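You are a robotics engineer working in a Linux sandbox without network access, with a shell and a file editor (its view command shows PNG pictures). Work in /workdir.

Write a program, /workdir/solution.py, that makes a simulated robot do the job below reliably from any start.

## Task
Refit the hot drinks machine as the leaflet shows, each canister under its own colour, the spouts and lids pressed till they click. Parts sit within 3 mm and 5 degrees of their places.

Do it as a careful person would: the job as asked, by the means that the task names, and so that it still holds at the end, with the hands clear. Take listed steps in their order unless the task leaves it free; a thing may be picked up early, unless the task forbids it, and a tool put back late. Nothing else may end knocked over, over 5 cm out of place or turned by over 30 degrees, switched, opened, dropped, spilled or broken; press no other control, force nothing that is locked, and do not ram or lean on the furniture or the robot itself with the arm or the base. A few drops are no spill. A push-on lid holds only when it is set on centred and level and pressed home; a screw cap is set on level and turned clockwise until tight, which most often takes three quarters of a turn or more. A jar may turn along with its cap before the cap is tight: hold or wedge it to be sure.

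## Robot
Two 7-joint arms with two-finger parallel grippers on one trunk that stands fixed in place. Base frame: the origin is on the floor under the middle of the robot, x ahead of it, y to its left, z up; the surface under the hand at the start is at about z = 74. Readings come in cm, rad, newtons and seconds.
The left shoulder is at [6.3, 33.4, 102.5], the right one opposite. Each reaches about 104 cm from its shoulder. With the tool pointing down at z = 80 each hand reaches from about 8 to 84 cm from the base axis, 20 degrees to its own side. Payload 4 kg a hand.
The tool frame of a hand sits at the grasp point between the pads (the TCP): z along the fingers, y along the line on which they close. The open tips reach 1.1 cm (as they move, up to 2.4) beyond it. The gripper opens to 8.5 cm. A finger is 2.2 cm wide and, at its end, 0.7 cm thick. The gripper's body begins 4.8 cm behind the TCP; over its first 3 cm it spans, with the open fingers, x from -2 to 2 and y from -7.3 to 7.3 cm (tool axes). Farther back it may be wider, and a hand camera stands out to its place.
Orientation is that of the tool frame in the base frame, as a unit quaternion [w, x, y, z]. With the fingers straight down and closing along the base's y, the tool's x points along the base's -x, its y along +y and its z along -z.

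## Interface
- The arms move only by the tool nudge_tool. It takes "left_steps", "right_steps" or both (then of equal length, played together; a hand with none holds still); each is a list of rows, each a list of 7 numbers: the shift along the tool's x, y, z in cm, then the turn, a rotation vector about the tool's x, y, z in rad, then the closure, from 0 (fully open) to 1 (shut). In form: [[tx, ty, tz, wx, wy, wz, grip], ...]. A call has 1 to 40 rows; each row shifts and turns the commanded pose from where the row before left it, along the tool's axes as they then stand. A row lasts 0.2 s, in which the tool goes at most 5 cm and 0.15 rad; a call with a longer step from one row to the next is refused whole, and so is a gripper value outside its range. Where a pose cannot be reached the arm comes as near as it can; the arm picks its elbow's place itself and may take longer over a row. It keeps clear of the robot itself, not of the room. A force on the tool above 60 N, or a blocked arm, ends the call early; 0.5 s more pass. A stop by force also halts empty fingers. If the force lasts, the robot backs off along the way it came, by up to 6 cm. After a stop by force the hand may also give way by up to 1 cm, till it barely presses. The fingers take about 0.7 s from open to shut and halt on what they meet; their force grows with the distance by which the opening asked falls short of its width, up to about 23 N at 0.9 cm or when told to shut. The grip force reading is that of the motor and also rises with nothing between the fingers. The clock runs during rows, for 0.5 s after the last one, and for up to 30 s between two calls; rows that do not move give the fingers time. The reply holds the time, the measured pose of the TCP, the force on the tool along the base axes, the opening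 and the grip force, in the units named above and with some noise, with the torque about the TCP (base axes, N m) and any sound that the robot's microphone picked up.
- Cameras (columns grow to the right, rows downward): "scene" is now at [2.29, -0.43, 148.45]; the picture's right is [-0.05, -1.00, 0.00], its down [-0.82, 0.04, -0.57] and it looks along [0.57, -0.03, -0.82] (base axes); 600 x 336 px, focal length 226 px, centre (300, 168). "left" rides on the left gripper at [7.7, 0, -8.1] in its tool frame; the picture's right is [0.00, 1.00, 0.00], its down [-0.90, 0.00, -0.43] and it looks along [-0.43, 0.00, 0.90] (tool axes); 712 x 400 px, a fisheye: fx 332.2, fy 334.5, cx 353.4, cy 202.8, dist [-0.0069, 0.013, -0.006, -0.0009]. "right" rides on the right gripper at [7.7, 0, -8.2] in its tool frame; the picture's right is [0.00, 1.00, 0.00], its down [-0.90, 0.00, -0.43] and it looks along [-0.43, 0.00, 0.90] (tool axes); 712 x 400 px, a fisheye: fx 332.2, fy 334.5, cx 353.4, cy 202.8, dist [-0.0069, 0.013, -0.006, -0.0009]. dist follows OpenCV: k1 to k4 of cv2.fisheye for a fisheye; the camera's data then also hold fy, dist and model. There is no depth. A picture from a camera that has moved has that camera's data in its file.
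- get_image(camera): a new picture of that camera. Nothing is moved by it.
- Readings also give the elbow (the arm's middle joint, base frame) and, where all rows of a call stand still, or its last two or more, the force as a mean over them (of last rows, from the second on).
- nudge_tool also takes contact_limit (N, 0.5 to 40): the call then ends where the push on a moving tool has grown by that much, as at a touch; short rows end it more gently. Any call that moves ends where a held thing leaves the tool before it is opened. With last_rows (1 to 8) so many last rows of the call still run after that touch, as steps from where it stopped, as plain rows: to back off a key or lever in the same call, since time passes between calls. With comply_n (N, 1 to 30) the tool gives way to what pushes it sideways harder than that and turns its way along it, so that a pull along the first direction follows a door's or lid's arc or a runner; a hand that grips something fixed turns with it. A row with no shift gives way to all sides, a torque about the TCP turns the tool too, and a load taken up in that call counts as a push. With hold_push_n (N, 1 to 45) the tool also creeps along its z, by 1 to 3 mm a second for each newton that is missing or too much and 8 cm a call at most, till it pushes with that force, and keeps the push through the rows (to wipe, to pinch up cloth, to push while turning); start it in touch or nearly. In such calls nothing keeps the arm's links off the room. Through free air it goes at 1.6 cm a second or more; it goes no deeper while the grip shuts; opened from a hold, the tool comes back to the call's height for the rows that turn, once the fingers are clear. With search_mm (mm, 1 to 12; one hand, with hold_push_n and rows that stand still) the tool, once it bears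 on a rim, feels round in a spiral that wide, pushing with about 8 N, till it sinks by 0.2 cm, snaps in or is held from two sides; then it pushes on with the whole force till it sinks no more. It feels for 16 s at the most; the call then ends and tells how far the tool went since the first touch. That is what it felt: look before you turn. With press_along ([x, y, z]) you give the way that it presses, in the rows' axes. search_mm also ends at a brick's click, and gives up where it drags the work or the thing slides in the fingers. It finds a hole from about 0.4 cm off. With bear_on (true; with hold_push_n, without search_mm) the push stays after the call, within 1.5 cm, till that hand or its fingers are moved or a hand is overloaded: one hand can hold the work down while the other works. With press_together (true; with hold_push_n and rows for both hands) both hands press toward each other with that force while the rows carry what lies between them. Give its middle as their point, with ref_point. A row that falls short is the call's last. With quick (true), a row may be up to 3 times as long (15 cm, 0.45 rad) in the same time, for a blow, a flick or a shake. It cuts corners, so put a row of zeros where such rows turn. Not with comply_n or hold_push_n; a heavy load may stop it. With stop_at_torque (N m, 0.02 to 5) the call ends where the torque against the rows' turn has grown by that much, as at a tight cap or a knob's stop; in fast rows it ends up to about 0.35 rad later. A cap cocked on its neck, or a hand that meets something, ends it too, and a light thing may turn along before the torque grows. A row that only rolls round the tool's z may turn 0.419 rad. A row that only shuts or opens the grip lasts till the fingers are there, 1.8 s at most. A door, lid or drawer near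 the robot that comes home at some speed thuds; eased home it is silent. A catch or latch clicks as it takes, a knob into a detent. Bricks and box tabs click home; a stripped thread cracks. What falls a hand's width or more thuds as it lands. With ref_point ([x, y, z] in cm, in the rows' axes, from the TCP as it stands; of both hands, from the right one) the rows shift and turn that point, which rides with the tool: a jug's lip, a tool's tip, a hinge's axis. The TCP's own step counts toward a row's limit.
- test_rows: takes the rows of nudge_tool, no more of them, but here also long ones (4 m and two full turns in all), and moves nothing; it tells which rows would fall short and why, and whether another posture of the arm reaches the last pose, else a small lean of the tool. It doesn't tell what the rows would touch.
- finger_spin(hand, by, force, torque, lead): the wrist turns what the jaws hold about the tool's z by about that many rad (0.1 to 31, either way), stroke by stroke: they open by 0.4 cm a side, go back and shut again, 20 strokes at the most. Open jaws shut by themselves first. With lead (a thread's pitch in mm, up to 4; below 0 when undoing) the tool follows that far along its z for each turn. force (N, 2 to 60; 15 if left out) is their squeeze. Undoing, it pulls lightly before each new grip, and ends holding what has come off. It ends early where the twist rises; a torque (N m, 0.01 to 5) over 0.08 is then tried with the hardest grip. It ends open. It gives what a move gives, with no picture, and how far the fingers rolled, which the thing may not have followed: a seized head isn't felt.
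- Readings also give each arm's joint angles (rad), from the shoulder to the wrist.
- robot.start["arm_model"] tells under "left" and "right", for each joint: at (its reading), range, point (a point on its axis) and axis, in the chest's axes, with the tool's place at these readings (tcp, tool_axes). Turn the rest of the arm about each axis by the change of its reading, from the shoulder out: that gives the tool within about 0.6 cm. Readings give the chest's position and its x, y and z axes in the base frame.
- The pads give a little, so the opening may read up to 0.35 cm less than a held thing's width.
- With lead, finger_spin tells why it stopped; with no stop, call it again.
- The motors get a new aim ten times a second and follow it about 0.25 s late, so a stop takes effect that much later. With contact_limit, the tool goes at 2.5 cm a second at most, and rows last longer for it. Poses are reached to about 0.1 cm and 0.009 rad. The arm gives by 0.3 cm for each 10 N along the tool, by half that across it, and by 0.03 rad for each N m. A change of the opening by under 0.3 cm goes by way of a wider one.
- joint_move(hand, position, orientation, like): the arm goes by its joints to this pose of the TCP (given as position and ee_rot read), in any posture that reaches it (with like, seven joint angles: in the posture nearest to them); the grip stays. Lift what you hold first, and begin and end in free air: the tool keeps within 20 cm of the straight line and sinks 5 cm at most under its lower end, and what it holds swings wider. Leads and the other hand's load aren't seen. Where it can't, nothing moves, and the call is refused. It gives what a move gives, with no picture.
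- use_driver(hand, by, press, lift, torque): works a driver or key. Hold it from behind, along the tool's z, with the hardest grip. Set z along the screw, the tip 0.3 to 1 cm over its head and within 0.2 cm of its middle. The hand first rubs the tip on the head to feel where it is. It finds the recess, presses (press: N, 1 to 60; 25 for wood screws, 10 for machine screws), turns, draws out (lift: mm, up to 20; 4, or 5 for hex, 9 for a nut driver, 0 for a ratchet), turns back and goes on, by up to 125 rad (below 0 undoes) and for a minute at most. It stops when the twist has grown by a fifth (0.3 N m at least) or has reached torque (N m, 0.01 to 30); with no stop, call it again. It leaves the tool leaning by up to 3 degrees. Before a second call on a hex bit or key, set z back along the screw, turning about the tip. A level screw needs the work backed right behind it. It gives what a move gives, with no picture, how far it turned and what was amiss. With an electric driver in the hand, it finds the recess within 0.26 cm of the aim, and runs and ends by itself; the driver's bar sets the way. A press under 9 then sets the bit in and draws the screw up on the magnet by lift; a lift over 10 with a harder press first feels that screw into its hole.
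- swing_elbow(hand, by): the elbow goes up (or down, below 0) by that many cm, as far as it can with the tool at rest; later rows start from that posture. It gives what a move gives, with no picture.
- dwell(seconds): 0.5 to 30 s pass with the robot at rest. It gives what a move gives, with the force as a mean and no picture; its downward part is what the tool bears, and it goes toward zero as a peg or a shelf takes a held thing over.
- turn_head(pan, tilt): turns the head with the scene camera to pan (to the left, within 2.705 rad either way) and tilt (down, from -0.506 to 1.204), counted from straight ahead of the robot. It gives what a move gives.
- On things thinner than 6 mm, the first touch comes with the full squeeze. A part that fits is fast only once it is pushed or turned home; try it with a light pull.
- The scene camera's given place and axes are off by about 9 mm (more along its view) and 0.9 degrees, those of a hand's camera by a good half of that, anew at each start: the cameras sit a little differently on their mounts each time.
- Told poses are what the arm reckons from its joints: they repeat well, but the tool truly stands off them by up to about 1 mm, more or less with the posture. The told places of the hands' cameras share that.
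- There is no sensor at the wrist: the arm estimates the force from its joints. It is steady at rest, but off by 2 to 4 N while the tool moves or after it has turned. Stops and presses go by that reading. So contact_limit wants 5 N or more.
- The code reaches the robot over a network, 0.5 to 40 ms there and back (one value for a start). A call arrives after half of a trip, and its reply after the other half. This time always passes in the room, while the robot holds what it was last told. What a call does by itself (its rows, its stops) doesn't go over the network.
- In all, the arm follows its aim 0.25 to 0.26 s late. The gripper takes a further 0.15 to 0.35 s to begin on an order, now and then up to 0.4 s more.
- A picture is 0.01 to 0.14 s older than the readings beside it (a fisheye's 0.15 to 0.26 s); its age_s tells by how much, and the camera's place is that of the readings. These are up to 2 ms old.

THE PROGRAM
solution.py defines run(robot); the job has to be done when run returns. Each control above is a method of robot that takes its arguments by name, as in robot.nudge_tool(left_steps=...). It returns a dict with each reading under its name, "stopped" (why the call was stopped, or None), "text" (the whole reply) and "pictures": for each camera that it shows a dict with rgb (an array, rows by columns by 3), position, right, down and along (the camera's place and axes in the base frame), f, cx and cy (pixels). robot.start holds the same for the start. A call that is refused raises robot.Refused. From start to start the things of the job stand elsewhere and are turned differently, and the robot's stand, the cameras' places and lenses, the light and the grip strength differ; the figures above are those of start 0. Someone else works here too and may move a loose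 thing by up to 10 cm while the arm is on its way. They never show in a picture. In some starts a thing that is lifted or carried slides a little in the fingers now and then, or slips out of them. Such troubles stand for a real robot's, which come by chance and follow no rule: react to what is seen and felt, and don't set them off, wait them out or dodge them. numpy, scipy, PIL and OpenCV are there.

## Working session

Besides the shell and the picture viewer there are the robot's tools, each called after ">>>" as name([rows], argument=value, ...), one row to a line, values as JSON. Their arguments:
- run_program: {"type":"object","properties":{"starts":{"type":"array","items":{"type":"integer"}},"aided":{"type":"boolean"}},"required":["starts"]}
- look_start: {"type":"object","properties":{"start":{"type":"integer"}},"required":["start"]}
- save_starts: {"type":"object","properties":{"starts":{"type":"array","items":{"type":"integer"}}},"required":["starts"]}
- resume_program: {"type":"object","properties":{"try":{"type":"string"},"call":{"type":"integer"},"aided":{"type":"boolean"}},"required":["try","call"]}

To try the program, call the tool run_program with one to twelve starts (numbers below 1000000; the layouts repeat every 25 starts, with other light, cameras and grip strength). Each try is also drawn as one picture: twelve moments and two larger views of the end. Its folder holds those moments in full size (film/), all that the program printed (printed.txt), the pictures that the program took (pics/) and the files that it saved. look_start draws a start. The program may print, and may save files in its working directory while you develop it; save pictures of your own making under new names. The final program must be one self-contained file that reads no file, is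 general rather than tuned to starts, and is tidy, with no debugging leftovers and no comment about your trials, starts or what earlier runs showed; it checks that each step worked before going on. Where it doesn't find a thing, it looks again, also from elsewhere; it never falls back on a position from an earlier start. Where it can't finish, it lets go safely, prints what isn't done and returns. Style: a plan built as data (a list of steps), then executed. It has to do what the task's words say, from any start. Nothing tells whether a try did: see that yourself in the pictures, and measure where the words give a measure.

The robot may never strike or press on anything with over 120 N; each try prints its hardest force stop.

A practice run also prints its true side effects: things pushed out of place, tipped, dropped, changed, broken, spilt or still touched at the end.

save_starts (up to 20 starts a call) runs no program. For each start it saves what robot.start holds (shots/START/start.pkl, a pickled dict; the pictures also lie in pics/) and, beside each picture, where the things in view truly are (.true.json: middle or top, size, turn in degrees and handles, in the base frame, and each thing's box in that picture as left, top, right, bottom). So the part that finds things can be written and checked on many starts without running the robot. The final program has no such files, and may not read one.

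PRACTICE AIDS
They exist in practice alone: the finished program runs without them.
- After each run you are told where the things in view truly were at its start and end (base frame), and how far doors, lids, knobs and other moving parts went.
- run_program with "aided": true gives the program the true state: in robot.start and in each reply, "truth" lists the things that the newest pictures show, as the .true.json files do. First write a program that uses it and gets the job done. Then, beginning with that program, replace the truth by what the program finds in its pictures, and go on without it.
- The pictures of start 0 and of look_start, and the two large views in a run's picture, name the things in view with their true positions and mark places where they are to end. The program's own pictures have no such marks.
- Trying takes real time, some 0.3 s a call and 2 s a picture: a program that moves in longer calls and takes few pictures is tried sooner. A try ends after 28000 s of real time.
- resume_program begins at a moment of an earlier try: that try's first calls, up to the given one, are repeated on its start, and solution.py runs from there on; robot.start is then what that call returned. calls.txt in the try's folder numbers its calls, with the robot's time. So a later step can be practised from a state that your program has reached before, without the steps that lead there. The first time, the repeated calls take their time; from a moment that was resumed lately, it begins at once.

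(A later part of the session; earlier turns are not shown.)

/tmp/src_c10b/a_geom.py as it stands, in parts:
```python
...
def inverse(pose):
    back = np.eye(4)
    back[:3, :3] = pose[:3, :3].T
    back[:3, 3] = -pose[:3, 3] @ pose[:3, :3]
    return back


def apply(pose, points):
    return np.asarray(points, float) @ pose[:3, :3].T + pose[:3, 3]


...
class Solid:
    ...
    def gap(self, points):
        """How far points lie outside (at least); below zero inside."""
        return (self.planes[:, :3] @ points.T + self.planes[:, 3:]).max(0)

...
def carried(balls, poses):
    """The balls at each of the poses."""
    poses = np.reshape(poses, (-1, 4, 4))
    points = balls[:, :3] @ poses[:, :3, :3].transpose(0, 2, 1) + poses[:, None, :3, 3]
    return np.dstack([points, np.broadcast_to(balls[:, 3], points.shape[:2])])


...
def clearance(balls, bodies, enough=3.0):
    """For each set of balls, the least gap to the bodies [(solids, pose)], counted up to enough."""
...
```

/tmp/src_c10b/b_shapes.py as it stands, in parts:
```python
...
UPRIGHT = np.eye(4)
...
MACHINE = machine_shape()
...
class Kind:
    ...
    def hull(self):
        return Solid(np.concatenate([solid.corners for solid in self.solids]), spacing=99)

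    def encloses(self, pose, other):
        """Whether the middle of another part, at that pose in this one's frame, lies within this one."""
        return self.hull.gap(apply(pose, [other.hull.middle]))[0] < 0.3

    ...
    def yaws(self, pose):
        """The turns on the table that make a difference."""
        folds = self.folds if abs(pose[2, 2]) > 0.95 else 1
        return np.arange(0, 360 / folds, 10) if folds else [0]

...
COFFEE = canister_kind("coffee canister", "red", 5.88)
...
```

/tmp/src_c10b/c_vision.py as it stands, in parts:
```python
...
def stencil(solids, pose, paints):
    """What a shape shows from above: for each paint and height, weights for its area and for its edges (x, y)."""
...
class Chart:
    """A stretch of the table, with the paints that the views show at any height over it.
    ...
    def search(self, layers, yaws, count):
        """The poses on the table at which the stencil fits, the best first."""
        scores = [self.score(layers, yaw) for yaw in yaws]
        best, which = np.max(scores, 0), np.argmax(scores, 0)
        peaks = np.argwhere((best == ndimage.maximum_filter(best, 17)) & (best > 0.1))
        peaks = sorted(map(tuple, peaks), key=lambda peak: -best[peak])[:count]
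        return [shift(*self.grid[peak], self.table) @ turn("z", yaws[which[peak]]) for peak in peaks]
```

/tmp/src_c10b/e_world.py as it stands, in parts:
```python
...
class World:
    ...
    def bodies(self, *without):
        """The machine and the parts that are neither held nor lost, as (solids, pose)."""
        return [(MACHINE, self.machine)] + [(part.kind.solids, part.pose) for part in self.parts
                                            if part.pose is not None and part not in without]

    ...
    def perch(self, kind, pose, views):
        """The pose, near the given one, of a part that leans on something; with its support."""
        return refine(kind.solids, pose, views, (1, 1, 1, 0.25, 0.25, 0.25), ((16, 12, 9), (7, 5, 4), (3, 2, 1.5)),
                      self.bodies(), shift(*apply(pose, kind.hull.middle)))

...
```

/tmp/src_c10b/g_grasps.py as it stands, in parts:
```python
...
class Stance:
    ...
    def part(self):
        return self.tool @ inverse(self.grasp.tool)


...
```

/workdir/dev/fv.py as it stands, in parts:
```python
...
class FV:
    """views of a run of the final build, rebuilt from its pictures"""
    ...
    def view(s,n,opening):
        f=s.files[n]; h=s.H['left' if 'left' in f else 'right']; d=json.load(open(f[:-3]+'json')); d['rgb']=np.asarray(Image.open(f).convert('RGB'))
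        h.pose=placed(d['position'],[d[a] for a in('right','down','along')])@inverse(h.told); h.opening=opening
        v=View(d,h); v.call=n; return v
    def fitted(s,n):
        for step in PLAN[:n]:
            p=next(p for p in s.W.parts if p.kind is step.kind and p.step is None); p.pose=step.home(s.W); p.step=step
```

```bash
cd /workdir; cat src/f_planner.py src/g_grasps.py src/i_plan.py
```

```text
# ---------------------------------------------------------------- ways through the room

class Pilot:
    """Finds viewpoints and free ways for the hands."""

    def __init__(self, world):
        self.world = world

    def obstacles(self, *without):
        unseen = [(UNSEEN, self.world.machine)] if self.world.worktop is None else []
        return [(self.world.room, self.world.machine), *self.world.bodies(*without), *unseen]

    def arm_is_clear(self, hand, postures, poses, obstacles, now=False):
        """Whether the links stay off the room, and the arm off its own foot and the other arm (now, or parked)."""
        other = self.world.other(hand)
        rest = other.joints if now else other.parked
        links = hand.arm.links(postures)
        ours = np.concatenate([links[:, 7:], carried(HAND_BULK, poses)], 1)
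        theirs = np.r_[other.arm.links(rest)[0], carried(HAND_BULK, other.arm.forward(rest)[0])[0]]
        for moving, still in ((ours[:, 13:], links[0, :7]), (ours, theirs)):
            gaps = np.linalg.norm(moving[:, :, None, :3] - still[:, :3], axis=-1) - moving[..., 3:] - still[:, 3]
            if gaps.min() < (1 if now else 2):
                return False
        return clearance(links[:, 7:], obstacles).min() > 0.5

    def detours(self, start, goal):
        """Corners of ways between two places that rise, cross (in front of the machine if need be) and sink."""
        machine, table = self.world.machine, self.world.table
        a, b = start[:3, 3], goal[:3, 3]
        top = max(a[2], b[2])
        ways = [(0 if min(a[2], b[2]) > table + 16 or np.linalg.norm(a - b) < 9 else 45, [])]
        for level in {max(top, table + height) for height in (18, 25, 33, 41, 49, 56)}:
            ends = apply(inverse(machine), [a, b])
            middles = [[ends.mean(0)], [(ends[:, 0].max(), max(ends[:, 1], key=abs), 0)]]
            middles += [[(min(x, ends[k, 0]), ends[k, 1], 0) for k in which]
                        for x in (-3, -15) for which in ((0,), (1,), (0, 1))]
            for middle, rise, sink in itertools.product(middles, (1, 0.3, 0), (1, 0.3, 0)):
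                corners = [(*a[:2], a[2] + rise * (level - a[2])),
                           *[(*point[:2], level) for point in apply(machine, middle)],
                           (*b[:2], b[2] + sink * (level - b[2]))]
                low = [(1 - share) * max(0, table + 18 - end[2]) for share, end in ((rise, a), (sink, b))]
                brink = max(0, EDGE + 12 - min(point[0] for point in middle))
                ways.append((1.5 * sum(low) + 3 * brink, corners))
        found = {}
        for penalty, corners in ways:
            points = np.array([a, *corners, b])
            legs = np.linalg.norm(np.diff(points, axis=0), axis=1)
            corners = points[1:-1][(legs[:-1] > 0.5) & (np.linalg.norm(points[1:-1] - b, axis=1) > 0.5)]
            found.setdefault(corners.round().tobytes(), (penalty + legs.sum(), corners))
        return [corners for _, corners in sorted(found.values(), key=lambda way: way[0])]

    def routes(self, hand, start, joints, goal, balls, obstacles, now=False):
        """Free ways from start to goal, each with the posture in which it ends."""
        roll = hand.arm.roll(start, joints) - wrap(hand.arm.bearing(goal) - hand.arm.bearing(start))
        spins = wrap(heading_of(goal) - heading_of(start)) + np.array([-360, 0, 360])
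        spins = sorted(spins[abs(roll + spins) < 215], key=lambda spin: abs(spin) + 15 * max(0, abs(roll + spin) - 175))
        ends = clearance(carried(balls, [start, goal]), obstacles)
        ways = self.detours(start, goal)
        for wanted, at_ends in ((2.5, 2.5), (1.0, 1.0), (0.8, 0.15))[:3 if now else 2]:
            failures = dict.fromkeys(spins, 0)
            for corners, spin in itertools.product(ways, spins):
                if failures[spin] > 5:
                    continue
                poses = sweep(start, goal, corners, spin)
                if not hand.arm.within_reach(poses).all():
                    continue
                away = np.linalg.norm(poses[:, None, :3, 3] - [start[:3, 3], goal[:3, 3]], axis=-1)
                needed = np.minimum(wanted, (np.minimum(ends, at_ends) + 0.2 * np.maximum(0, away - 5)).min(1)) - 0.15
                gaps = (clearance(carried(balls[::every], poses), obstacles, wanted) for every in (12, 1))
                if all((gap >= needed).all() for gap in gaps):
                    postures = hand.arm.track(poses, joints)
                    if postures is not None and self.arm_is_clear(hand, postures, poses, obstacles, now):
                        yield poses, postures[-1]
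                    failures[spin] += 1

    def better_posture(self, hand, balls, obstacles):
        """The posture with the elbow up, if the arm has wandered far from it and has room to go back."""
        (best,), (reached,) = hand.arm.guess(hand.pose, hand.joints)
        if reached and abs(hand.joints[2]) > abs(best[2]) + 0.5:
            postures = np.linspace(hand.joints, best, 12)
            poses = hand.arm.forward(postures)[0]
            gaps = clearance(carried(balls, poses), obstacles)
            if gaps.min() > 2 and self.arm_is_clear(hand, postures, poses, obstacles, now=True):
                return best
        return None

    def reachable(self, hand, poses, obstacles):
        """Which of the poses the arm can take, clear of everything."""
        poses = np.array(poses)
        postures, good = hand.arm.guess(poses)
        for k in np.flatnonzero(good):
            good[k] = self.arm_is_clear(hand, postures[k:k + 1], poses[k:k + 1], obstacles[:2])
        return good

    def viewpoints(self, hand, eye, target, heading):
        """Poses that show the target, those closest to the wished-for eye and heading first."""
        inward = unit(np.r_[hand.arm.points[1, :2] - eye[:2], 0])
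        wishes = []
        for pull, rise, swing, lean in itertools.product((0, 8, 16, 26, 38), (0, 10), (0, -25, 25), (-20, 0, 20, 40)):
            pose = shift(*eye + pull * inward + (0, 0, rise)) @ pointing(heading + swing, lean) @ shift(*-CAMERA)
            x, y, z = apply(inverse(pose), target) - CAMERA
            off_centre = np.hypot((np.degrees(np.arctan2(-x, z)) - 20) / 14, np.degrees(np.arctan2(y, z)) / 24)
            if off_centre < 2:
                wishes.append((pull / 10 + rise / 8 + abs(swing) / 25 + abs(lean) / 60 + off_centre ** 2, pose))
        poses = np.array([pose for _, pose in sorted(wishes, key=lambda wish: wish[0])]).reshape(-1, 4, 4)
        obstacles = self.obstacles()
        for batch in np.array_split(poses, len(poses) // 12 + 1) if len(poses) else ():
            free = clearance(carried(hand_balls(WIDEST), batch), obstacles) > 2.5
            yield from batch[free & self.reachable(hand, batch, obstacles)]
# ---------------------------------------------------------------- grasps and moves

LEANS = (0, 8, 16, 24, 32, 38, 44, 50, 58, 70, 90, 110, 122, 135, 148, 164, 180)
BITES = (2.0, 1.4, 1.05, 0.75, 0.5, 0.25, 0.0)  # how far the fingertips reach past the point between the pads
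LIFT = ((0, 0, 6), (0, 0, 1.5))
HOVER = 7.0


@dataclass(eq=False)
class Grasp:
    tool: np.ndarray  # the TCP in the part's frame
    point: tuple  # the point between the pads
    width: float
    cost: float = 0.0


@dataclass(eq=False)
class Stance:
    """A hand at a part that stands somewhere."""

    hand: Hand
    grasp: Grasp
    tool: np.ndarray
    way: np.ndarray  # poses of the tool by which the part comes in, the outermost first
    opening: float  # of the jaws when they come or go
    joints: np.ndarray  # at the outermost pose
    cost: float

    @property
    def part(self):
        return self.tool @ inverse(self.grasp.tool)


@dataclass(eq=False)
class Move:
    part: Part
    pick: Stance
    place: Stance
    final: bool = True

    @property
    def cost(self):
        return self.pick.cost + self.place.cost + self.pick.grasp.cost


@functools.lru_cache(maxsize=None)
def grasps_by(kind, grip, slack):
    """All the ways to hold a part of that kind by that grip, if the fingers may be off to a side by the slack."""
    (low, high), frame, options = grip.heights, UPRIGHT if grip.frame is None else grip.frame, []
    face = np.array([(x, 0, z) for x in np.linspace(-1, 1, 21) * grip.half_length for z in np.arange(low, high, 0.05)])
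    for lean, bite in itertools.product(sorted({wrap(way * lean) for lean in LEANS for way in (1, -1)}), BITES):
        level = high - 0.5 if abs(lean) <= 90 else low + 0.3
        tips = shift(0, 0, level) @ pointing(0, lean) @ shift(0, 0, bite)
        across, _, along = apply(inverse(tips), face).T
        covered = face[(abs(across) < 1.1) & (along < 0), 2]
        cover = np.ptp(covered) if len(covered) else 0
        cost = grip.dislike + 2 * max(0, 1.5 - cover) ** 2 + 0.2 * (BITES[0] - bite)
        for flip in ((0, 180) if kind.folds == 1 or frame[0, 3] else (0,)) if cover > 0.5 else ():
            tool = frame @ turn("z", flip) @ tips @ shift(0, 0, -fingertip(grip.width))
            options.append(Grasp(tool, apply(frame, (0, 0, level)), grip.width, cost))
    balls, tools = hand_balls(round(grip.width + 0.7, 1)), np.array([grasp.tool for grasp in options])
    gaps = np.min([clearance(carried(balls, tools @ shift(x)), [(kind.solids, UPRIGHT)]) for x in {-slack, slack}], 0)
    return [grasp for grasp, gap in zip(options, gaps) if gap > 0.16]


def grasps(kind, pose):
    """The ways to hold a part of that kind that lies so."""
    fallen = pose[2, 2] < 0.9
    return [grasp for grip in kind.grips if fallen or not grip.for_fallen
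            for grasp in grasps_by(kind, grip, 0.25 * fallen)]


def lean_cost(pose, grasp):
    lean = np.degrees(np.arccos(np.clip(-(pose @ grasp.tool)[2, 2], -1, 1)))
    return lean / 60 + (lean / 50) ** 4 if lean < 72 else np.inf


def posture_cost(arm, joints):
    """Dislike of joints near their ends, a stretched elbow and a straight wrist."""
    slack = np.minimum(joints - arm.low, arm.high - joints).min(-1)
    return (4 * np.maximum(0, 0.3 - slack) + 3 * np.maximum(0, 0.7 - joints[..., 3])
            + 3 * np.maximum(0, 0.35 - abs(joints[..., 5])) + 0.3 * abs(joints[..., 2]))


class Planner(Pilot):
    """Chooses which hand takes which part how, and where to."""

    def __init__(self, world):
        super().__init__(world)
        self.known = {}
        self.tried = []  # the stances taken in this step so far; if it has to be tried again, others are preferred

    def ease(self, kind, grasp, tools, way, obstacles, margin):
        """For each pose of the hand at a part: the dislike of how tight it is there, and how wide to open."""
        width, offsets = round(grasp.width, 1), np.array([shift(*offset) for offset in way])
        costs, openings = np.full(len(tools), np.inf), np.zeros(len(tools))
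        shut = hand_balls(width)
        for k in np.flatnonzero(clearance(carried(shut[::6], tools), obstacles, 0.2) > margin - 0.05):
            path = np.concatenate([offsets, (offsets[:-1] + offsets[1:]) / 2, [np.eye(4)]]) @ tools[k]
            if clearance(carried(shut, path), obstacles, 0.2).min() < margin - 0.05:
                continue
            back = tools[k] @ np.array([shift(0, 0, -depth) for depth in (0, 1.5, 3.5, HOVER)])
            for play, dislike in ((2.0, 0), (1.1, 0.4), (0.7, 1.2)) if width else ((0, 0),):
                balls = hand_balls(round(min(width + play, WIDEST), 1))
                bulk = clearance(carried(balls[balls[:, 3] > 0], back), obstacles, 1.2).min()
                pads = clearance(carried(balls[balls[:, 3] == 0], back), obstacles, 0.5).min()
                own = clearance(carried(balls, grasp.tool), [(kind.solids, np.eye(4))], 0.3)[0] if play > 1.5 else 1
                cost = dislike + 1.2 * (1.2 - bulk) + 1.5 * (0.5 - pads)
                if min(bulk, pads, own) > margin and cost < costs[k]:
                    costs[k], openings[k] = cost, width + play
                    if cost < 0.4:
                        break
        return costs, openings

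    def stances(self, kind, pose, grasp, way, obstacles, hands, margin=0.15):
        """For each of the hands that can hold the part so at that pose, its best stance."""
        way = np.array(way, float) @ self.world.machine[:3, :3].T
        tools = pose @ kind.symmetries @ grasp.tool
        tools = tools[(tools[:, 2, 2] < -0.3) & np.any([hand.arm.within_reach(tools) for hand in hands], 0)]
        costs, openings = self.ease(kind, grasp, tools, way, obstacles, margin)
        tools, openings, costs = (values[np.isfinite(costs)] for values in (tools, openings, costs))
        costs = costs + [lean_cost(tool @ inverse(grasp.tool), grasp) + abs(heading_of(tool)) / 400 for tool in tools]
        if grasp.width and len(tools):
            costs += 5 * (clearance(carried(SIGHT, tools), obstacles, 0.1) < 0)
        best = {}
        for hand in hands if len(tools) else ():
            poses = np.stack([shift(*way[0]) @ tools, tools, tools @ shift(0, 0, -HOVER)], 1)
            joints, reached = hand.arm.guess(poses)
            joints, reached = joints.reshape(-1, 3, 7), reached.reshape(-1, 3)
            total = costs + posture_cost(hand.arm, joints).max(1) + np.maximum(0, -hand.arm.side * tools[:, 1, 3]) / 60
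            total += [sum(2 for old in self.tried if old.hand is hand
                          and np.all(np.array(apart(old.tool, tool)) < (1.5, 12))) for tool in tools]
            good = reached.all(1) & (np.ptp(joints, axis=1).max(1) < 1.2)
            for k in sorted(np.flatnonzero(good), key=total.__getitem__):
                if self.arm_is_clear(hand, joints[k], poses[k], obstacles):
                    best[hand] = Stance(hand, grasp, tools[k], np.array([shift(*offset) for offset in way]) @ tools[k],
                                        openings[k], joints[k, 0], total[k])
                    break
        return best

    def stances_of(self, part, pose, way, grasp):
        """The stances at a part as if it stood at the pose, remembered while one plan is made."""
        key = part, pose.tobytes(), grasp, way
            self.known[key] = self.stances(part.kind, pose, grasp, way, self.obstacles(part), self.world.hands)

    def transfer(self, part, start, way_out, goal, way_in, limit):
        """The best move of a part from the start to the goal in one grasp, if one costs less than the limit."""
        kind, best, blocked = part.kind, None, 0
        floors = {grasp: grasp.cost + sum(min(lean_cost(pose @ symmetry, grasp) for symmetry in kind.symmetries[::3])
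                                          for pose in (start, goal)) for grasp in grasps(kind, start)}
        ends = [(start, way_out), (goal, way_in)]
        known, new = ends if start is part.pose else ends[::-1]
        for grasp in sorted(floors, key=floors.get):
            if floors[grasp] + 0.9 > limit or blocked > 3:
                break
            for hand, first in self.stances_of(part, *known, grasp).items():
                second = first.cost + grasp.cost < limit and self.stances_of(part, *new, grasp).get(hand)
                move = second and (Move(part, first, second) if start is part.pose else Move(part, second, first))
                if move and move.cost < limit:
                    balls = np.r_[hand_balls(round(grasp.width, 1)), carried(kind.balls, inverse(grasp.tool))[0]]
                    if next(self.routes(hand, move.pick.way[0], move.pick.joints, move.place.way[0], balls,
                                        self.obstacles(part)), None):
                        best, limit = move, move.cost - 0.15
                    else:
                        blocked += 1
        return best

    def spots(self, part, near, shunned=()):
        """Poses at which the part could be put down with room around it, the handiest first."""
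        world, kind = self.world, part.kind
        others = world.bodies(part) + [(world.room[1:], world.machine)]
        grid = apply(world.machine, np.mgrid[EDGE + 9:24:2, -50:50:2, :1].reshape(3, -1).T)
        grid = grid[(grid[:, :2] @ world.worktop[:, :2].T + world.worktop[:, 2]).max(1) < 0]
        for point in shunned:
            grid = grid[np.linalg.norm(grid[:, :2] - point[:2], axis=1) > 17]
        columns = np.dstack([grid[:, None] + [(0, 0, 0.2), (0, 0, 1.5), (0, 0, 11.5)], np.zeros((len(grid), 3))])
        room = clearance(columns, others, 20) - np.hypot(*kind.balls[:, :2].T).max()
        costs = (np.linalg.norm(grid[:, :2] - near[:2], axis=1) / 20 + np.maximum(0, 7 - room) / 1.5
                 + np.maximum(0, EDGE + 18 - apply(inverse(world.machine), grid)[:, 0]) / 8)
        up = (UPRIGHT if part.pose is None else part.pose)[2, :3]
        rests = list(kind.rests[:2 if kind is SPOUT or up[2] < -0.5 else 1])
        rests += [rest for rest in kind.rests[len(rests):] if (rest @ kind.symmetries)[:, 2, :3].dot(up).max() > 0.95]
        turns = np.array([turn("z", yaw + yaw_of(world.machine)) @ rest
                          for rest in rests for yaw in kind.yaws(rest)[::6]])
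        chosen = []
        for k in np.argsort(costs):
            if room[k] > -4 and len(chosen) < 6 and all(np.linalg.norm(grid[k] - spot) > 9 for spot in chosen):
                poses = shift(*grid[k]) @ turns
                poses = poses[clearance(carried(kind.balls, poses), others) > 1]
                chosen += [grid[k]] * bool(len(poses))
                yield from poses

    def onward(self, part, spot, step, limit):
        """The cost of fitting a part from the spot, or else of standing it up there first."""
        goals = [(step.goal(self.world), step.way, 0)]
        if part.kind is not SPOUT and spot[2, 2] < 0.9:
            goals += [(shift(*spot[:2, 3], self.world.table) @ turn("z", yaw), LIFT, 4) for yaw in range(0, 360, 90)]
        moves = ((self.transfer(part, spot, LIFT, goal, way, limit), extra) for goal, way, extra in goals)
        return next((move.cost + extra for move, extra in moves if move), np.inf)

    def put_aside(self, part, way_out, limit, step=None, shunned=()):
        """The best move of a part to a free spot, with its cost; given a step, to one from which it can be fitted."""
        world, options = self.world, []
        near = (part.pose[:3, 3] + world.machine[:3, 3]) / 2 - (10, 0, 0) if step else part.pose[:3, 3]
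        for spot in self.spots(part, near, shunned):
            move = self.transfer(part, part.pose, way_out, spot, LIFT, limit)
            cost = move.cost + (self.onward(part, spot, step, limit) if step else 0) if move else np.inf
            if cost < np.inf:
                move.final = False
                options.append((cost, move))
                if len(options) == 4:
                    break
        return min(options, key=lambda option: option[0], default=(np.inf, None))

    def can_hold(self, part, pose, way, without=()):
        """Whether the part has room at the pose, and some hand can hold it there."""
        others = [(other.kind.solids, other.pose) for other in self.world.loose if other not in (part, *without)]
        if pose is not part.pose:
            path = [pose @ shift(*offset) for offset in (*way, (0, 0, 0))]
            if clearance(carried(part.kind.balls, path), others).min() < 0.2:
                return False
        return any(self.stances(part.kind, pose, grasp, way, self.obstacles(part, *without), self.world.hands)
                   for grasp in sorted(grasps(part.kind, pose), key=lambda grasp: lean_cost(pose, grasp) + grasp.cost))

    def is_free(self, part, tool, opening):
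        """Whether the open hand can go to that pose at a part without meeting anything else."""
        path = tool @ np.array([shift(0, 0, -depth) for depth in (0, 1.5, 3.5)])
        return clearance(carried(hand_balls(round(min(opening, WIDEST), 1)), path), self.obstacles(part)).min() > -0.05

    def is_hemmed_in(self, hand):
        return clearance(carried(hand.balls(), hand.pose), self.obstacles())[0] < 1

    def restance(self, hand, pose, way):
        """The stance at which the hand sets down its load as it holds it now."""
        return self.stances(hand.load.kind, pose, hand.grasp, way, self.obstacles(), [hand], -0.05).get(hand)

    def pusher(self, part, step, without=()):
        """The best stance at which shut fingers have pushed a part home, if there is one."""
        (x, z), options = step.push, []
        way = ((-step.slides - 1.6, 0, 4), (-step.slides - 1.3, 0, step.tip[0]))
        for roll, lean in itertools.product((0, -16, 16, -28, 28), (14, 20, 26, 32, 38)):
            tool = shift(x, 0, z) @ turn("x", roll) @ pointing(0, lean) @ shift(0, 0, -fingertip(0))
            push = Grasp(tool, (x, 0, z), 0, abs(roll) / 10 + abs(lean - 32) / 12)
            options += self.stances(part.kind, step.home(self.world), push, way, self.obstacles(part, *without),
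                                    self.world.hands).values()
        return min(options, key=lambda stance: stance.cost + stance.grasp.cost, default=None)

    def can_seat(self, part, step, without=()):
        return (self.can_hold(part, step.goal(self.world), step.way, without)
                and (not step.push or self.pusher(part, step, without) is not None))

    def plan(self, parts, step):
        """The next move, if any: a part to its seat, to a better place first, or a neighbour out of the way."""
        world, goal, self.known = self.world, step.goal(self.world), {}
        ways = {part: step.way if apart(part.pose, goal)[0] < 4 else LIFT for part in parts}
        free = [part for part in parts if self.can_seat(part, step) and self.can_hold(part, part.pose, ways[part])]
        for limit in (9, 20):
            direct = [self.transfer(part, part.pose, ways[part], goal, step.way, limit) for part in free]
            options = [(move.cost, move) for move in direct if move]
            if all(cost > 5.5 for cost, _ in options):
                options += [self.put_aside(part, ways[part], limit, step) for part in free]
            _, move = min(options, key=lambda option: option[0], default=(np.inf, None))
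            if move:
                return move
        for part, at_seat in itertools.product(parts, (True, False)):
            balls = carried(part.kind.balls, goal if at_seat else part.pose)
            others = sorted((other for other in world.loose if other is not part and other.kind.grips),
                            key=lambda other: clearance(balls, [(other.kind.solids, other.pose)], 30))
            has_room = (functools.partial(self.can_seat, part, step) if at_seat else
                        functools.partial(self.can_hold, part, part.pose, ways[part]))
            count = next((count for count in range(4) if has_room(others[:count])), 0)
            if count:
                _, move = self.put_aside(others[count - 1], LIFT, 12, shunned=(goal[:3, 3], part.pose[:3, 3]))
                if move:
                    return move
        return None
# ---------------------------------------------------------------- the plan

@dataclass(frozen=True)
class Step:
    """One part to its seat, as the leaflet shows. Places are in the machine's frame."""

    kind: Kind
    seat: tuple
    way: tuple  # the offsets by which it comes in; the last is just over the seat
    onto: Kind = None  # the part that takes it
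    clicks: bool = False
    slides: float = 0.0  # how far in front of its seat it is set down, to be pushed home
    tip: tuple = (0, 0)  # how much it is raised and tipped forward there
    push: tuple = None  # where on it (x, z) the fingertips push
    corner: tuple = None  # the corner (x, y to either side) with which it goes in first

    def home(self, world):
        return world.machine @ shift(*self.seat)

    def goal(self, world):
        """Where the hand brings it."""
        return self.home(world) @ shift(-self.slides, 0, self.tip[0]) @ turn("y", self.tip[1])

    def is_under_way(self, world, pose):
        """Whether a part at that pose stands in line with the seat, so that a push takes it home."""
        x = apply(inverse(self.home(world)), pose[:3, 3])[0]
        distance, angle = self.kind.misfit(pose, self.home(world) @ shift(x))
        return -self.slides - 1.5 < x < -0.25 and distance < 0.9 and angle < 12


def from_above(height):
    return (0, 0, height + 4), (0, 0, height)


LANES = (LANE, -LANE)
PLAN = [Step(TRAY, (-2.1, 0, 1.2), ((-1.5, 0, 6), (-0.3, 0, 1.7)), slides=3.5, tip=(0.17, -8), push=(-4.95, 1.5)),
        Step(GRILLE, (-2.1, 0, 3.1), ((-4, 0, 4), (-1.5, 0, 1.5), (-0.3, 0, 1.1)), slides=2.9, tip=(0.57, 9),
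             push=(-1.4, 1.95), corner=(3.6, 7.6)),
        *(Step(SPOUT, (0, y, 9.6), from_above(3.8), clicks=True) for y in LANES),
        *(Step(FUNNEL, (0, y, 13.4), from_above(2.0), onto=SPOUT) for y in LANES),
        *(Step(TRAP, (0, y, 17.2), from_above(1.8), onto=FUNNEL) for y in LANES),
        Step(TEA, (10.15, LANE, 19.6), from_above(2.0)),
        Step(COFFEE, (10.15, -LANE, 19.6), from_above(2.0)),
        *(Step(CHUTE, (0, y, 18.3), from_above(2.8), onto=TRAP) for y in LANES),
        Step(LID, (10.15, LANE, 29.5), from_above(1.8), onto=TEA, clicks=True),
        Step(LID, (10.15, -LANE, 29.5), from_above(1.8), onto=COFFEE, clicks=True)]


def run(robot):
    job = Job(robot, PLAN)
    with job.reporting("giving up"):
        job.survey()
        for step in PLAN:
            job.fit(step)
    job.withdraw()
    for step in PLAN:
        if not job.is_done(step):
            print(f"not done: the {step.kind.name} at {step.seat} in the machine's frame")
```

```bash
cd /workdir; cat src/b_shapes.py; cat dev/t8.py; cat dev/t9.py
```

```text
# ---------------------------------------------------------------- the machine and its parts

LANE = 4.4
LEDGES = (12.4, 19.6)  # heights of the shelf and the deck
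EDGE = -21.0  # of the table, in front of the machine
UPRIGHT = np.eye(4)


def machine_shape():
    """Origin on the table between the two holes of the shelf, x into the machine, y to the left."""
    wide = (-9.98, 9.98)
    solids = [box((-6.82, 4.35), wide, (0, 1.08), "case", 1), box((4.35, 17.0), wide, (0, 19.4), "case", 1),
              box((-3.24, 4.35), wide, (11.19, 12.4), "case", 1), box((17.0, 24.1), wide, (0, 38.95), "case", 1),
              box((1.9, 4.35), (-8.68, 8.68), (1.24, 2.28), "black")]
    for side, colour in ((1, "green"), (-1, "red")):
        lane = side * LANE
        rail = ((-6.6, 9.88), (-6.6, 8.55), (-5.31, 8.13), (1.9, 8.13), (1.9, 9.88))
        guide = ((2.93, 19.6), (2.93, 20.26), (3.17, 20.63), (3.49, 20.63), (3.49, 19.6))
        stop = ((15.32, 19.6), (15.32, 20.26), (15.54, 20.63), (15.7, 20.63), (15.7, 19.6))
        solids += [Solid([(x, side * y, z) for x, y in rail for z in (1.24, 2.36)], "black"),
                   box((-3.29, -3.14), (side * 1.43, side * 7.37), (11.38, 12.22), colour),
                   lathe([(1.46, 12.3), (1.46, 12.44)], "steel", (0, lane)),
                   box((4.6, 5.0), (lane - 2.38, lane + 2.38), (19.6, 19.97), "black"),
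                   Solid([(x, lane + y, z) for x, z in stop for y in (-2.38, 2.38)], "black")]
        solids += [Solid([(x, lane + way * y, z) for y, z in guide for x in (5.73, 14.67)], "black")
                   for way in (-1, 1)]
    return solids


MACHINE = machine_shape()


@dataclass(eq=False)
class Grip:
    """Two opposite faces by which a part can be held. In their frame, the fingers close along y."""

    width: float
    heights: tuple
    half_length: float = 0.05
    frame: np.ndarray = None
    dislike: float = 0.0
    for_fallen: bool = False  # used only on a part that has fallen over


def crosswise(x=0.0, y=0.0):
    return shift(x, y) @ turn("z", 90)


@dataclass(eq=False)
class Kind:
    """A sort of part. Its frame has the origin under its foot, and the machine's axes once it is fitted."""

    name: str
    solids: list
    paints: tuple  # those by which it is found
    folds: int  # how many turns about z leave it the same; 0 for a round part
    grips: tuple = ()
    rests: tuple = (UPRIGHT,)  # the ways in which it may lie on the table, the handiest first

    def balls(self):
        return skin(self.solids, 0.9)

    def hull(self):
        return Solid(np.concatenate([solid.corners for solid in self.solids]), spacing=99)

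    def encloses(self, pose, other):
        """Whether the middle of another part, at that pose in this one's frame, lies within this one."""
        return self.hull.gap(apply(pose, [other.hull.middle]))[0] < 0.3

    def symmetries(self):
        return np.array([turn("z", angle) for angle in np.arange(0, 360, 360 / (self.folds or 24))])

    def yaws(self, pose):
        """The turns on the table that make a difference."""
        folds = self.folds if abs(pose[2, 2]) > 0.95 else 1
        return np.arange(0, 360 / folds, 10) if folds else [0]

    def rested(self, pose, table):
        """The way of lying on the table that is nearest to the pose."""
        rest = max((rest @ symmetry for rest in self.rests for symmetry in self.symmetries),
                   key=lambda rest: rest[2, :3] @ pose[2, :3])
        level = pose @ inverse(rest)
        return shift(*level[:2, 3], table) @ turn("z", yaw_of(level)) @ rest

    def misfit(self, pose, seat):
        """How far (cm, degrees) a pose is from a seat."""
        distance, angle = min((apart(pose, seat @ symmetry) for symmetry in self.symmetries), key=lambda gap: gap[1])
        return distance, angle if self.folds else np.degrees(np.arccos(min(1, pose[:3, 2] @ seat[:3, 2])))


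def tray_shape():
    deep, wide, high = (-3.94, 3.94), (-7.86, 7.86), (0.1, 2.56)
    solids = [box(deep, wide, (0.1, 0.4), "black")]
    for side in (-1, 1):
        solids += [box(deep, (side * 6.9, side * 7.86), (0.1, 1.9), "black"),
                   box(deep, (side * 7.6, side * 7.86), high, "black"),
                   box((side * 3.68, side * 3.94), wide, high, "black")]
    return solids


def canister_kind(name, colour, level):
    ring = np.arange(16) * np.pi / 8
    outlet = [(x, 0.91 * np.cos(a), 1.53 + 0.91 * np.sin(a)) for x in (-4.94, -7.62) for a in ring]
    solids = [box((-4.94, 4.94), (-2.73, 2.73), (0.08, 2.42), colour), Solid(outlet, colour, 0.2),
              box((-4.74, 4.74), (-2.54, 2.54), (level - 0.1, level), "powder")]
    for side in (-1, 1):
        solids += [box((side * 4.75, side * 4.9), (-2.72, 2.72), (2.42, 10.5), "steel"),
                   box((-4.9, 4.9), (side * 2.55, side * 2.72), (2.42, 10.5), "steel")]
    grips = [Grip(5.6, (7, 10.45), 2, shift(x), abs(x) / 3) for x in (0, -2.5, 2.5)]
    grips += [Grip(0.2, (7.6, 10.45), 2, crosswise(x, y), 2.5 + abs(y), y != 0)
              for x in (-4.87, 4.87) for y in (0, -0.9, 0.9)]
    grips += [Grip(1.85, (-0.9, 0.5), 1, shift(-6.6, 0, 1.53) @ turn("x", side * 90), 4, True) for side in (-1, 1)]
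    rests = (UPRIGHT, *(shift(0, side * 5.25, 2.8) @ turn("x", side * 90) for side in (-1, 1)),
             shift(-5.25, 0, 5) @ turn("y", 90))
    return Kind(name, solids, (colour, "powder"), 1, grips, rests)


TRAY = Kind("drip tray", tray_shape(), ("black",), 2, [Grip(0.3, (0.3, 2.55), 2, crosswise(-3.85))])
GRILLE = Kind("grille", [box((-3.54, 3.54), (-7.57, 7.57), (0, 0.39), "steel"),
                         box((-1.33, 1.33), (-0.47, 0.47), (0.39, 1.92), "black", 0.3)], ("steel", "black"), 2,
              [Grip(1.0, (0.4, 1.95), 1.3)])
SPOUT = Kind("spout", [lathe([(1.56, 2.82), (1.56, 4.48)], "black"),
                       lathe([(0.43, 0), (0.71, 0.83), (0.71, 2.82)], "black", sides=12)], ("black",), 0,
             [Grip(3.2, (2.85, 4.5)), Grip(1.45, (0.85, 2.7), dislike=1)],
             (UPRIGHT, shift(-3.2, 0, 1.6) @ turn("y", 90), shift(0, 0, 4.6) @ turn("y", 180),
              shift(-3, 0, 0.45) @ turn("y", 69)))
FUNNEL = Kind("funnel", [lathe([(2.0, 0), (2.0, 1.23)], "steel"), lathe([(2.53, 4.3), (2.53, 4.39)], "shade"),
                         lathe([(2.06, 1.23), (2.8, 2.64), (2.81, 4.37)], "steel")], ("shade",), 0,
              [Grip(5.65, (2.8, 4.4)), Grip(4.05, (0, 1.2), dislike=1, for_fallen=True)],
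              (UPRIGHT, shift(-2.2, 0, 1.93) @ turn("y", 73), shift(0, 0, 4.4) @ turn("y", 180)))
TRAP = Kind("steam trap", [lathe([(2.82, 0.67), (2.82, 1.79)], "blue"), lathe([(2.5, 0.1), (2.5, 0.67)], "blue"),
                           lathe([(1.45, 1.75), (1.45, 1.81)])], ("blue",), 0,
            [Grip(5.7, (0.65, 1.8))], (UPRIGHT, shift(0, 0, 1.8) @ turn("y", 180)))
TEA = canister_kind("tea canister", "green", 7.5)
COFFEE = canister_kind("coffee canister", "red", 5.88)
CHUTE = Kind("chute", [lathe([(1.32, 0.04), (1.65, 0.86), (1.65, 4.11), (1.42, 4.33)], "yellow"),
                       box((0, 3.98), (-1.35, 1.35), (3.94, 4.14), "yellow"),
                       *(box((0, 3.98), (side * 1.15, side * 1.35), (1.83, 4.14), "yellow") for side in (-1, 1))],
             ("yellow",), 1, [Grip(3.4, (1, 4.1)), Grip(5.65, (1.9, 4.1), 1, crosswise(1.15), 1.5)],
             (UPRIGHT, shift(-2.2, 0, 4) @ turn("y", 90), shift(2.2, 0, 1.65) @ turn("y", -90),
              shift(0, 0, 4.36) @ turn("y", 180), shift(-1, 0, 0.75) @ turn("y", 34),
              *(shift(0, side * 2.2, 1.65) @ turn("x", side * 90) @ turn("z", side * -4) for side in (-1, 1))))
LID = Kind("lid", [box((-5.04, 5.04), (-2.86, 2.86), (0.52, 1.0), "black"),
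                   box((-4.6, 4.6), (-2.4, 2.4), (0, 0.52), "black"),
                   box((-2.16, 2.16), (-0.65, 0.65), (1.0, 2.42), "black")], ("black",), 2,
           [Grip(1.4, (1.0, 2.45), 2), Grip(4.4, (1.0, 2.45), 0.5, crosswise(), 1.5)])
HOLDER = Kind("spout holder", [box((-2.31, 2.31), (-6.75, 6.75), (0, 0.26), "teal"),
                               *(lathe([(1.33, 0.26), (1.33, 3.28)], "teal", (0, y)) for y in (-4.5, 4.5))],
              ("teal",), 2)

# ---------------------------------------------------------------- the hand, in the tool frame

CAMERA = np.array([7.7, 0.0, -8.1])
SIGHT = np.c_[np.linspace(1, 0.15, 18)[:, None] * CAMERA, np.full(18, 0.3)]  # balls from the camera to the fingertips
WIDEST = 8.5
HAND_BODY = [box((-2, 2), (-4.2, 4.2), (-8.5, -4.7)), lathe([(3.2, -8), (3.8, -10), (3.8, -14)], sides=12),
             box((-5.5, -3.2), (-2, 2), (-12, -8)), box((6.4, 9.9), (-1.7, 1.7), (-11.8, -7.9)),
             box((3, 8), (-1.2, 1.2), (-14, -10.5)), box((-4, 8.5), (-4.7, 4.7), (-21, -14))]
HAND_BULK = np.array([(0, 0, -2, 5), (0, 0, -8, 7.5), (6, 0, -12, 5), (2, 0, -17, 7), (0, 0, -24, 5.5)], float)


def fingertip(opening):
    """How far the fingertips reach beyond the TCP."""
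    return np.sqrt(5.75 ** 2 - (opening / 2 - 0.57) ** 2) - 3.3


@functools.lru_cache(maxsize=None)
def gripper(opening):
    """Pads, finger roots and linkages, with the jaws that wide."""
    half, tip = opening / 2, fingertip(opening)
    crank = np.arcsin(3.7 / 5.75) - np.arcsin((half - 0.57) / 5.75) - 0.12
    out, back = 3.06 + 3.17 * np.cos(crank), -8.35 + 3.17 * np.sin(crank)
    pieces = ((1.1, [(half, tip), (half + 0.75, tip), (half + 1.5, tip - 2.4), (half + 1.5, tip - 3.8),
                     (half, tip - 3.8)]),
              (1.45, [(half + 0.2, tip - 3.7), (half + 1.6, tip - 3.4), (half + 3.2, tip - 4.7),
                      (half + 3.0, tip - 5.7), (half + 0.2, tip - 5.0)]),
              (2.0, [(half + 0.1, tip - 4.1), (half + 1.3, tip - 3.9), (half + 3.2, tip - 5.0),
                     (out + 1.0, back + 0.6), (out + 0.8, back - 0.9), (3.0, -9.4), (0.6, -7.6)]))
    return [Solid([(x, side * y, z) for x in (-width, width) for y, z in outline], spacing=2)
            for width, outline in pieces for side in (-1, 1)]


@functools.lru_cache(maxsize=None)
def hand_balls(opening):
    """The whole hand up to the wrist as balls; the bulky pieces get a margin."""
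    pieces = gripper(opening)
    wrist = [(0, 0, z, 5.5) for z in (-22, -25, -28, -31)]
    return np.r_[skin(pieces[:2], 0.8), skin(pieces[2:], 1.3, 0.1), skin(HAND_BODY[:3], 1.3, 0.15),
                 skin(HAND_BODY[3:], 2.0, 0.5), wrist]


def room_shape(leaflet=22.5):
    """The table, the wall, the neighbouring jobs and the leaflet that leans back from its foot (machine's frame)."""
    side = ((leaflet, 0), (leaflet + 14.5, 29), (60, 29), (60, 0))
    return [box((-150, 150), (-150, 150), (-10, 0), spacing=99), box((40, 60), (-150, 150), (0, 150), spacing=99),
            box((-40, 60), (50, 150), (0, 24), spacing=99), box((-40, 60), (-150, -55), (0, 6), spacing=99),
            Solid([(x, y, z) for x, z in side for y in (-150, -10)], spacing=99)]


UNSEEN = [box((-40, 60), (-150, 150), (0, 12), spacing=99)]
from fv import *
F=FV('023_start224',224); W=F.W
print(W.machine[:3,3],[(p.kind.name,None if p.pose is None else p.pose[:3,3].round(1)) for p in W.parts])
F.fitted(9); part=next(p for p in W.parts if p.kind is COFFEE); part.pose=None
V=[F.view(n,7.6) for n in (318,321,324)]
spot=np.array([62,-3,W.table]); xs,ys=np.c_[spot[:2]-22,spot[:2]+22]
ims=[]
for height in (0,1.2,3.4):
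    chart=Chart(V,xs,ys,W.table+height,W.bodies(),2)
    for r,rest in enumerate(COFFEE.rests):
        paints = COFFEE.paints if rest is UPRIGHT else (COFFEE.solids[0].paint,)
        for place in chart.search(stencil(COFFEE.solids,rest,paints),COFFEE.yaws(rest),40)[:2]:
            pose,share,count=W.perch(COFFEE,place@rest,V)
            print(height,r,apply(place@rest,(-1.35,0,5.25)).round(1),round(yaw_of(place)),'->',apply(pose,(-1.35,0,5.25)).round(1),pose[2,:3].round(2),'%.2f'%share,count,W.has_room(COFFEE,pose))
from fv import *
F=FV('023_start218',218); W=F.W; J=F.job
F.fitted(10)
for k,(a,b,c,d) in enumerate(((412,417,419,423),(430,437,439,443))):
    step=PLAN[10+k]; part=next(p for p in W.parts if p.kind is CHUTE and p.step is None); part.pose=None
    v=F.view(a,3.35); h=v.hand
    best=None
    for g in grasps(CHUTE,np.eye(4)):
        P=v.tool@inverse(g.tool)
        if P[2,2]>.995 and abs(P[2,3]-W.table)<.25 and g.width<4:
            r=refine(CHUTE.solids,P,[v],(.1,.2,0,0,0,.04),((10,6),(4,3,2,1.5)),[],shift(*apply(P,g.point))@turn('z',heading_of(v.tool)))
            if best is None or r[1]>best[0][1]: best=r,g,P
    (pose,share,cnt),g,P=best; G=inverse(pose)@v.tool
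    print('held yaw %.1f share %.2f %d'%(wrap(yaw_of(pose)-heading_of(v.tool)),share,cnt))
    for spin in (0.015,0.04,0.08):
        Gk=G; out=[]
        for n in (b,c):
            v=F.view(n,3.35); E=v.tool@inverse(Gk); frame=shift(*apply(E,g.point)); frame[:3,:3]=v.tool[:3,:3]
            p,s,cn=refine(CHUTE.solids,E,[v],(0.04,0.06,0.04,0.01,0.015,spin),((5,3,2,1.5),),W.bodies(),frame); Gk=inverse(p)@v.tool
            out.append('in hand %.1f in machine %.1f (%.2f %d)'%(wrap(yaw_of(p)-heading_of(v.tool)),yaw_of(inverse(W.machine)@p),s,cn))
        print(spin,out)
    v=F.view(d,5.4); home=step.home(W)
    for spin in (0.04,0.08,0.15):
        p,s,cn=refine(CHUTE.solids,home,[v],(.3,.3,.03,0,0,spin),((12,8,5),(3,2,1.5)),W.bodies())
        print('inspect',spin,(inverse(home)@p)[:3,3].round(2),'%.1f'%yaw_of(inverse(home)@p),'%.2f'%s,cn)
    part.pose=home; part.step=step
```

```bash
cd /workdir; cat dev/fv.py; cat > dev/t10.py <<'EOF'
from fv import *
F=FV('023_start224',224); W=F.W
F.fitted(9); part=next(p for p in W.parts if p.kind is COFFEE); part.pose=None
V=[F.view(n,7.6) for n in (318,321,324)]
spot=np.array([62,-3,W.table]); xs,ys=np.c_[spot[:2]-22,spot[:2]+22]
best=None
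for height in (1.2,3.4):
    chart=Chart(V,xs,ys,W.table+height,W.bodies(),2)
    for r,rest in enumerate(COFFEE.rests):
        paints = COFFEE.paints if rest is UPRIGHT else (COFFEE.solids[0].paint,)
        for place in chart.search(stencil(COFFEE.solids,rest,paints),COFFEE.yaws(rest),40)[:2]:
            pose,share,count=W.perch(COFFEE,place@rest,V)
            if best is None or share>best[1]: best=pose,share,count
pose=best[0]; print(best[1:],pose.round(2))
middle = apply(inverse(W.machine) @ pose, [COFFEE.hull.middle]); print(middle, W.room[-1].gap(middle))
for p in W.parts:
    if p.pose is not None:
        print(p.kind.name,p.pose[:3,3].round(1),clearance(carried(COFFEE.balls,pose),[(p.kind.solids,p.pose)])[0].round(2), p.kind.encloses(inverse(p.pose)@pose,COFFEE), COFFEE.encloses(inverse(pose)@p.pose,p.kind))
print('machine',clearance(carried(COFFEE.balls,pose),[(MACHINE,W.machine)]))
print('lowest',carried(COFFEE.balls,pose)[0][:,2].min()-W.table)
import pickle; pickle.dump(pose,open('/tmp/p224.pkl','wb'))
EOF
dev/py dev/t10.py; grep -n -i "holder\|coffee" runs/023_start224/printed.txt | head; ls runs/023_start224
```

```text
from eng import *
import io,contextlib,os
from PIL import Image
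class FV:
    """views of a run of the final build, rebuilt from its pictures"""
    def __init__(s,run,start):
        s.run=run; s.start=pickle.load(open(f'/workdir/shots/{start}/start.pkl','rb')); s.job=J=Job(Kin(s.start),PLAN); s.W=W=J.world
        s.H={h.name:h for h in W.hands}; s.files={int(os.path.basename(f)[:3]):f for f in sorted(glob.glob(f'/workdir/runs/{run}/pics/*t.png'))}
        cache=f'/tmp/fv_{run}.pkl'
        if os.path.exists(cache):
            W.machine,m,ps,W.worktop,leaf=pickle.load(open(cache,'rb')); W.room=room_shape(leaf)
            for h,x in zip(W.hands,m): h.mount=x
            for p,x in zip(W.parts,ps): p.pose=x
            return
        V=[h.view(s.start) for h in W.hands]; any(W.find_machine(v) for v in V)
        for v in V: W.calibrate(v)
        for n in sorted(s.files)[1:11]: V.append(s.view(n,8.5)); W.calibrate(V[-1])
        correct(V); W.find_parts(W.parts,V,apply(W.machine,(8,-3,0)),(36,52)); W.mark_out()
        pickle.dump((W.machine,[h.mount for h in W.hands],[p.pose for p in W.parts],W.worktop,W.room[-1].corners[0,0]),open(cache,'wb'))
    def view(s,n,opening):
        f=s.files[n]; h=s.H['left' if 'left' in f else 'right']; d=json.load(open(f[:-3]+'json')); d['rgb']=np.asarray(Image.open(f).convert('RGB'))
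        h.pose=placed(d['position'],[d[a] for a in('right','down','along')])@inverse(h.told); h.opening=opening
        v=View(d,h); v.call=n; return v
    def fitted(s,n):
        for step in PLAN[:n]:
            p=next(p for p in s.W.parts if p.kind is step.kind and p.step is None); p.pose=step.home(s.W); p.step=step
1:coffee canister: stopped in row 11 (left hand): the held thing left the tool; the commanded pose is now the measured one
2:giving up: the coffee canister is nowhere to be seen
3:not done: the coffee canister at (10.15, -4.4, 19.6) in the machine's frame
calls.txt
film
film.png
pics
printed.txt
solution.py
python3.13: can't open file '/workdir/dev/dev/t10.py': [Errno 2] No such file or directory
```

```bash
cd /workdir; cat dev/py; dev/py t10.py; cat runs/023_start224/printed.txt
```

```text
#!/bin/bash
cd /workdir/dev; OMP_NUM_THREADS=1 PYTHONPATH=$PYTHONPATH:/workdir/dev exec python3 "$@"
(np.float64(0.7733535433207014), 558) [[-0.7  -0.27  0.66 65.11]
 [ 0.72 -0.25  0.65 -4.79]
 [-0.01  0.93  0.37 76.56]
 [ 0.    0.    0.    1.  ]]
[[ 12.681 -24.07    4.083]] [10.609]
spout holder [70.  -2.5 73.9] -0.9 False True
drip tray [54.8 20.1 75.1] 3.0 False False
grille [54.8 20.1 77. ] 3.0 False False
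spout [56.9 24.5 83.5] 3.0 False False
spout [56.8 15.7 83.5] 3.0 False False
funnel [56.9 24.5 87.3] 3.0 False False
funnel [56.8 15.7 87.3] 3.0 False False
steam trap [56.9 24.5 91.1] 3.0 False False
steam trap [56.8 15.7 91.1] 3.0 False False
tea canister [67.  24.4 93.5] 3.0 False False
chute [61.9 46.8 73.9] 3.0 False False
chute [39.5 39.3 73.9] 3.0 False False
lid [52.8 36.1 73.9] 3.0 False False
lid [51.6 47.  73.9] 3.0 False False
machine [3.]
lowest 0.09346825801100067
coffee canister: stopped in row 11 (left hand): the held thing left the tool; the commanded pose is now the measured one
giving up: the coffee canister is nowhere to be seen
not done: the coffee canister at (10.15, -4.4, 19.6) in the machine's frame
not done: the chute at (0, 4.4, 18.3) in the machine's frame
not done: the chute at (0, -4.4, 18.3) in the machine's frame
not done: the lid at (10.15, 4.4, 29.5) in the machine's frame
not done: the lid at (10.15, -4.4, 29.5) in the machine's frame
```

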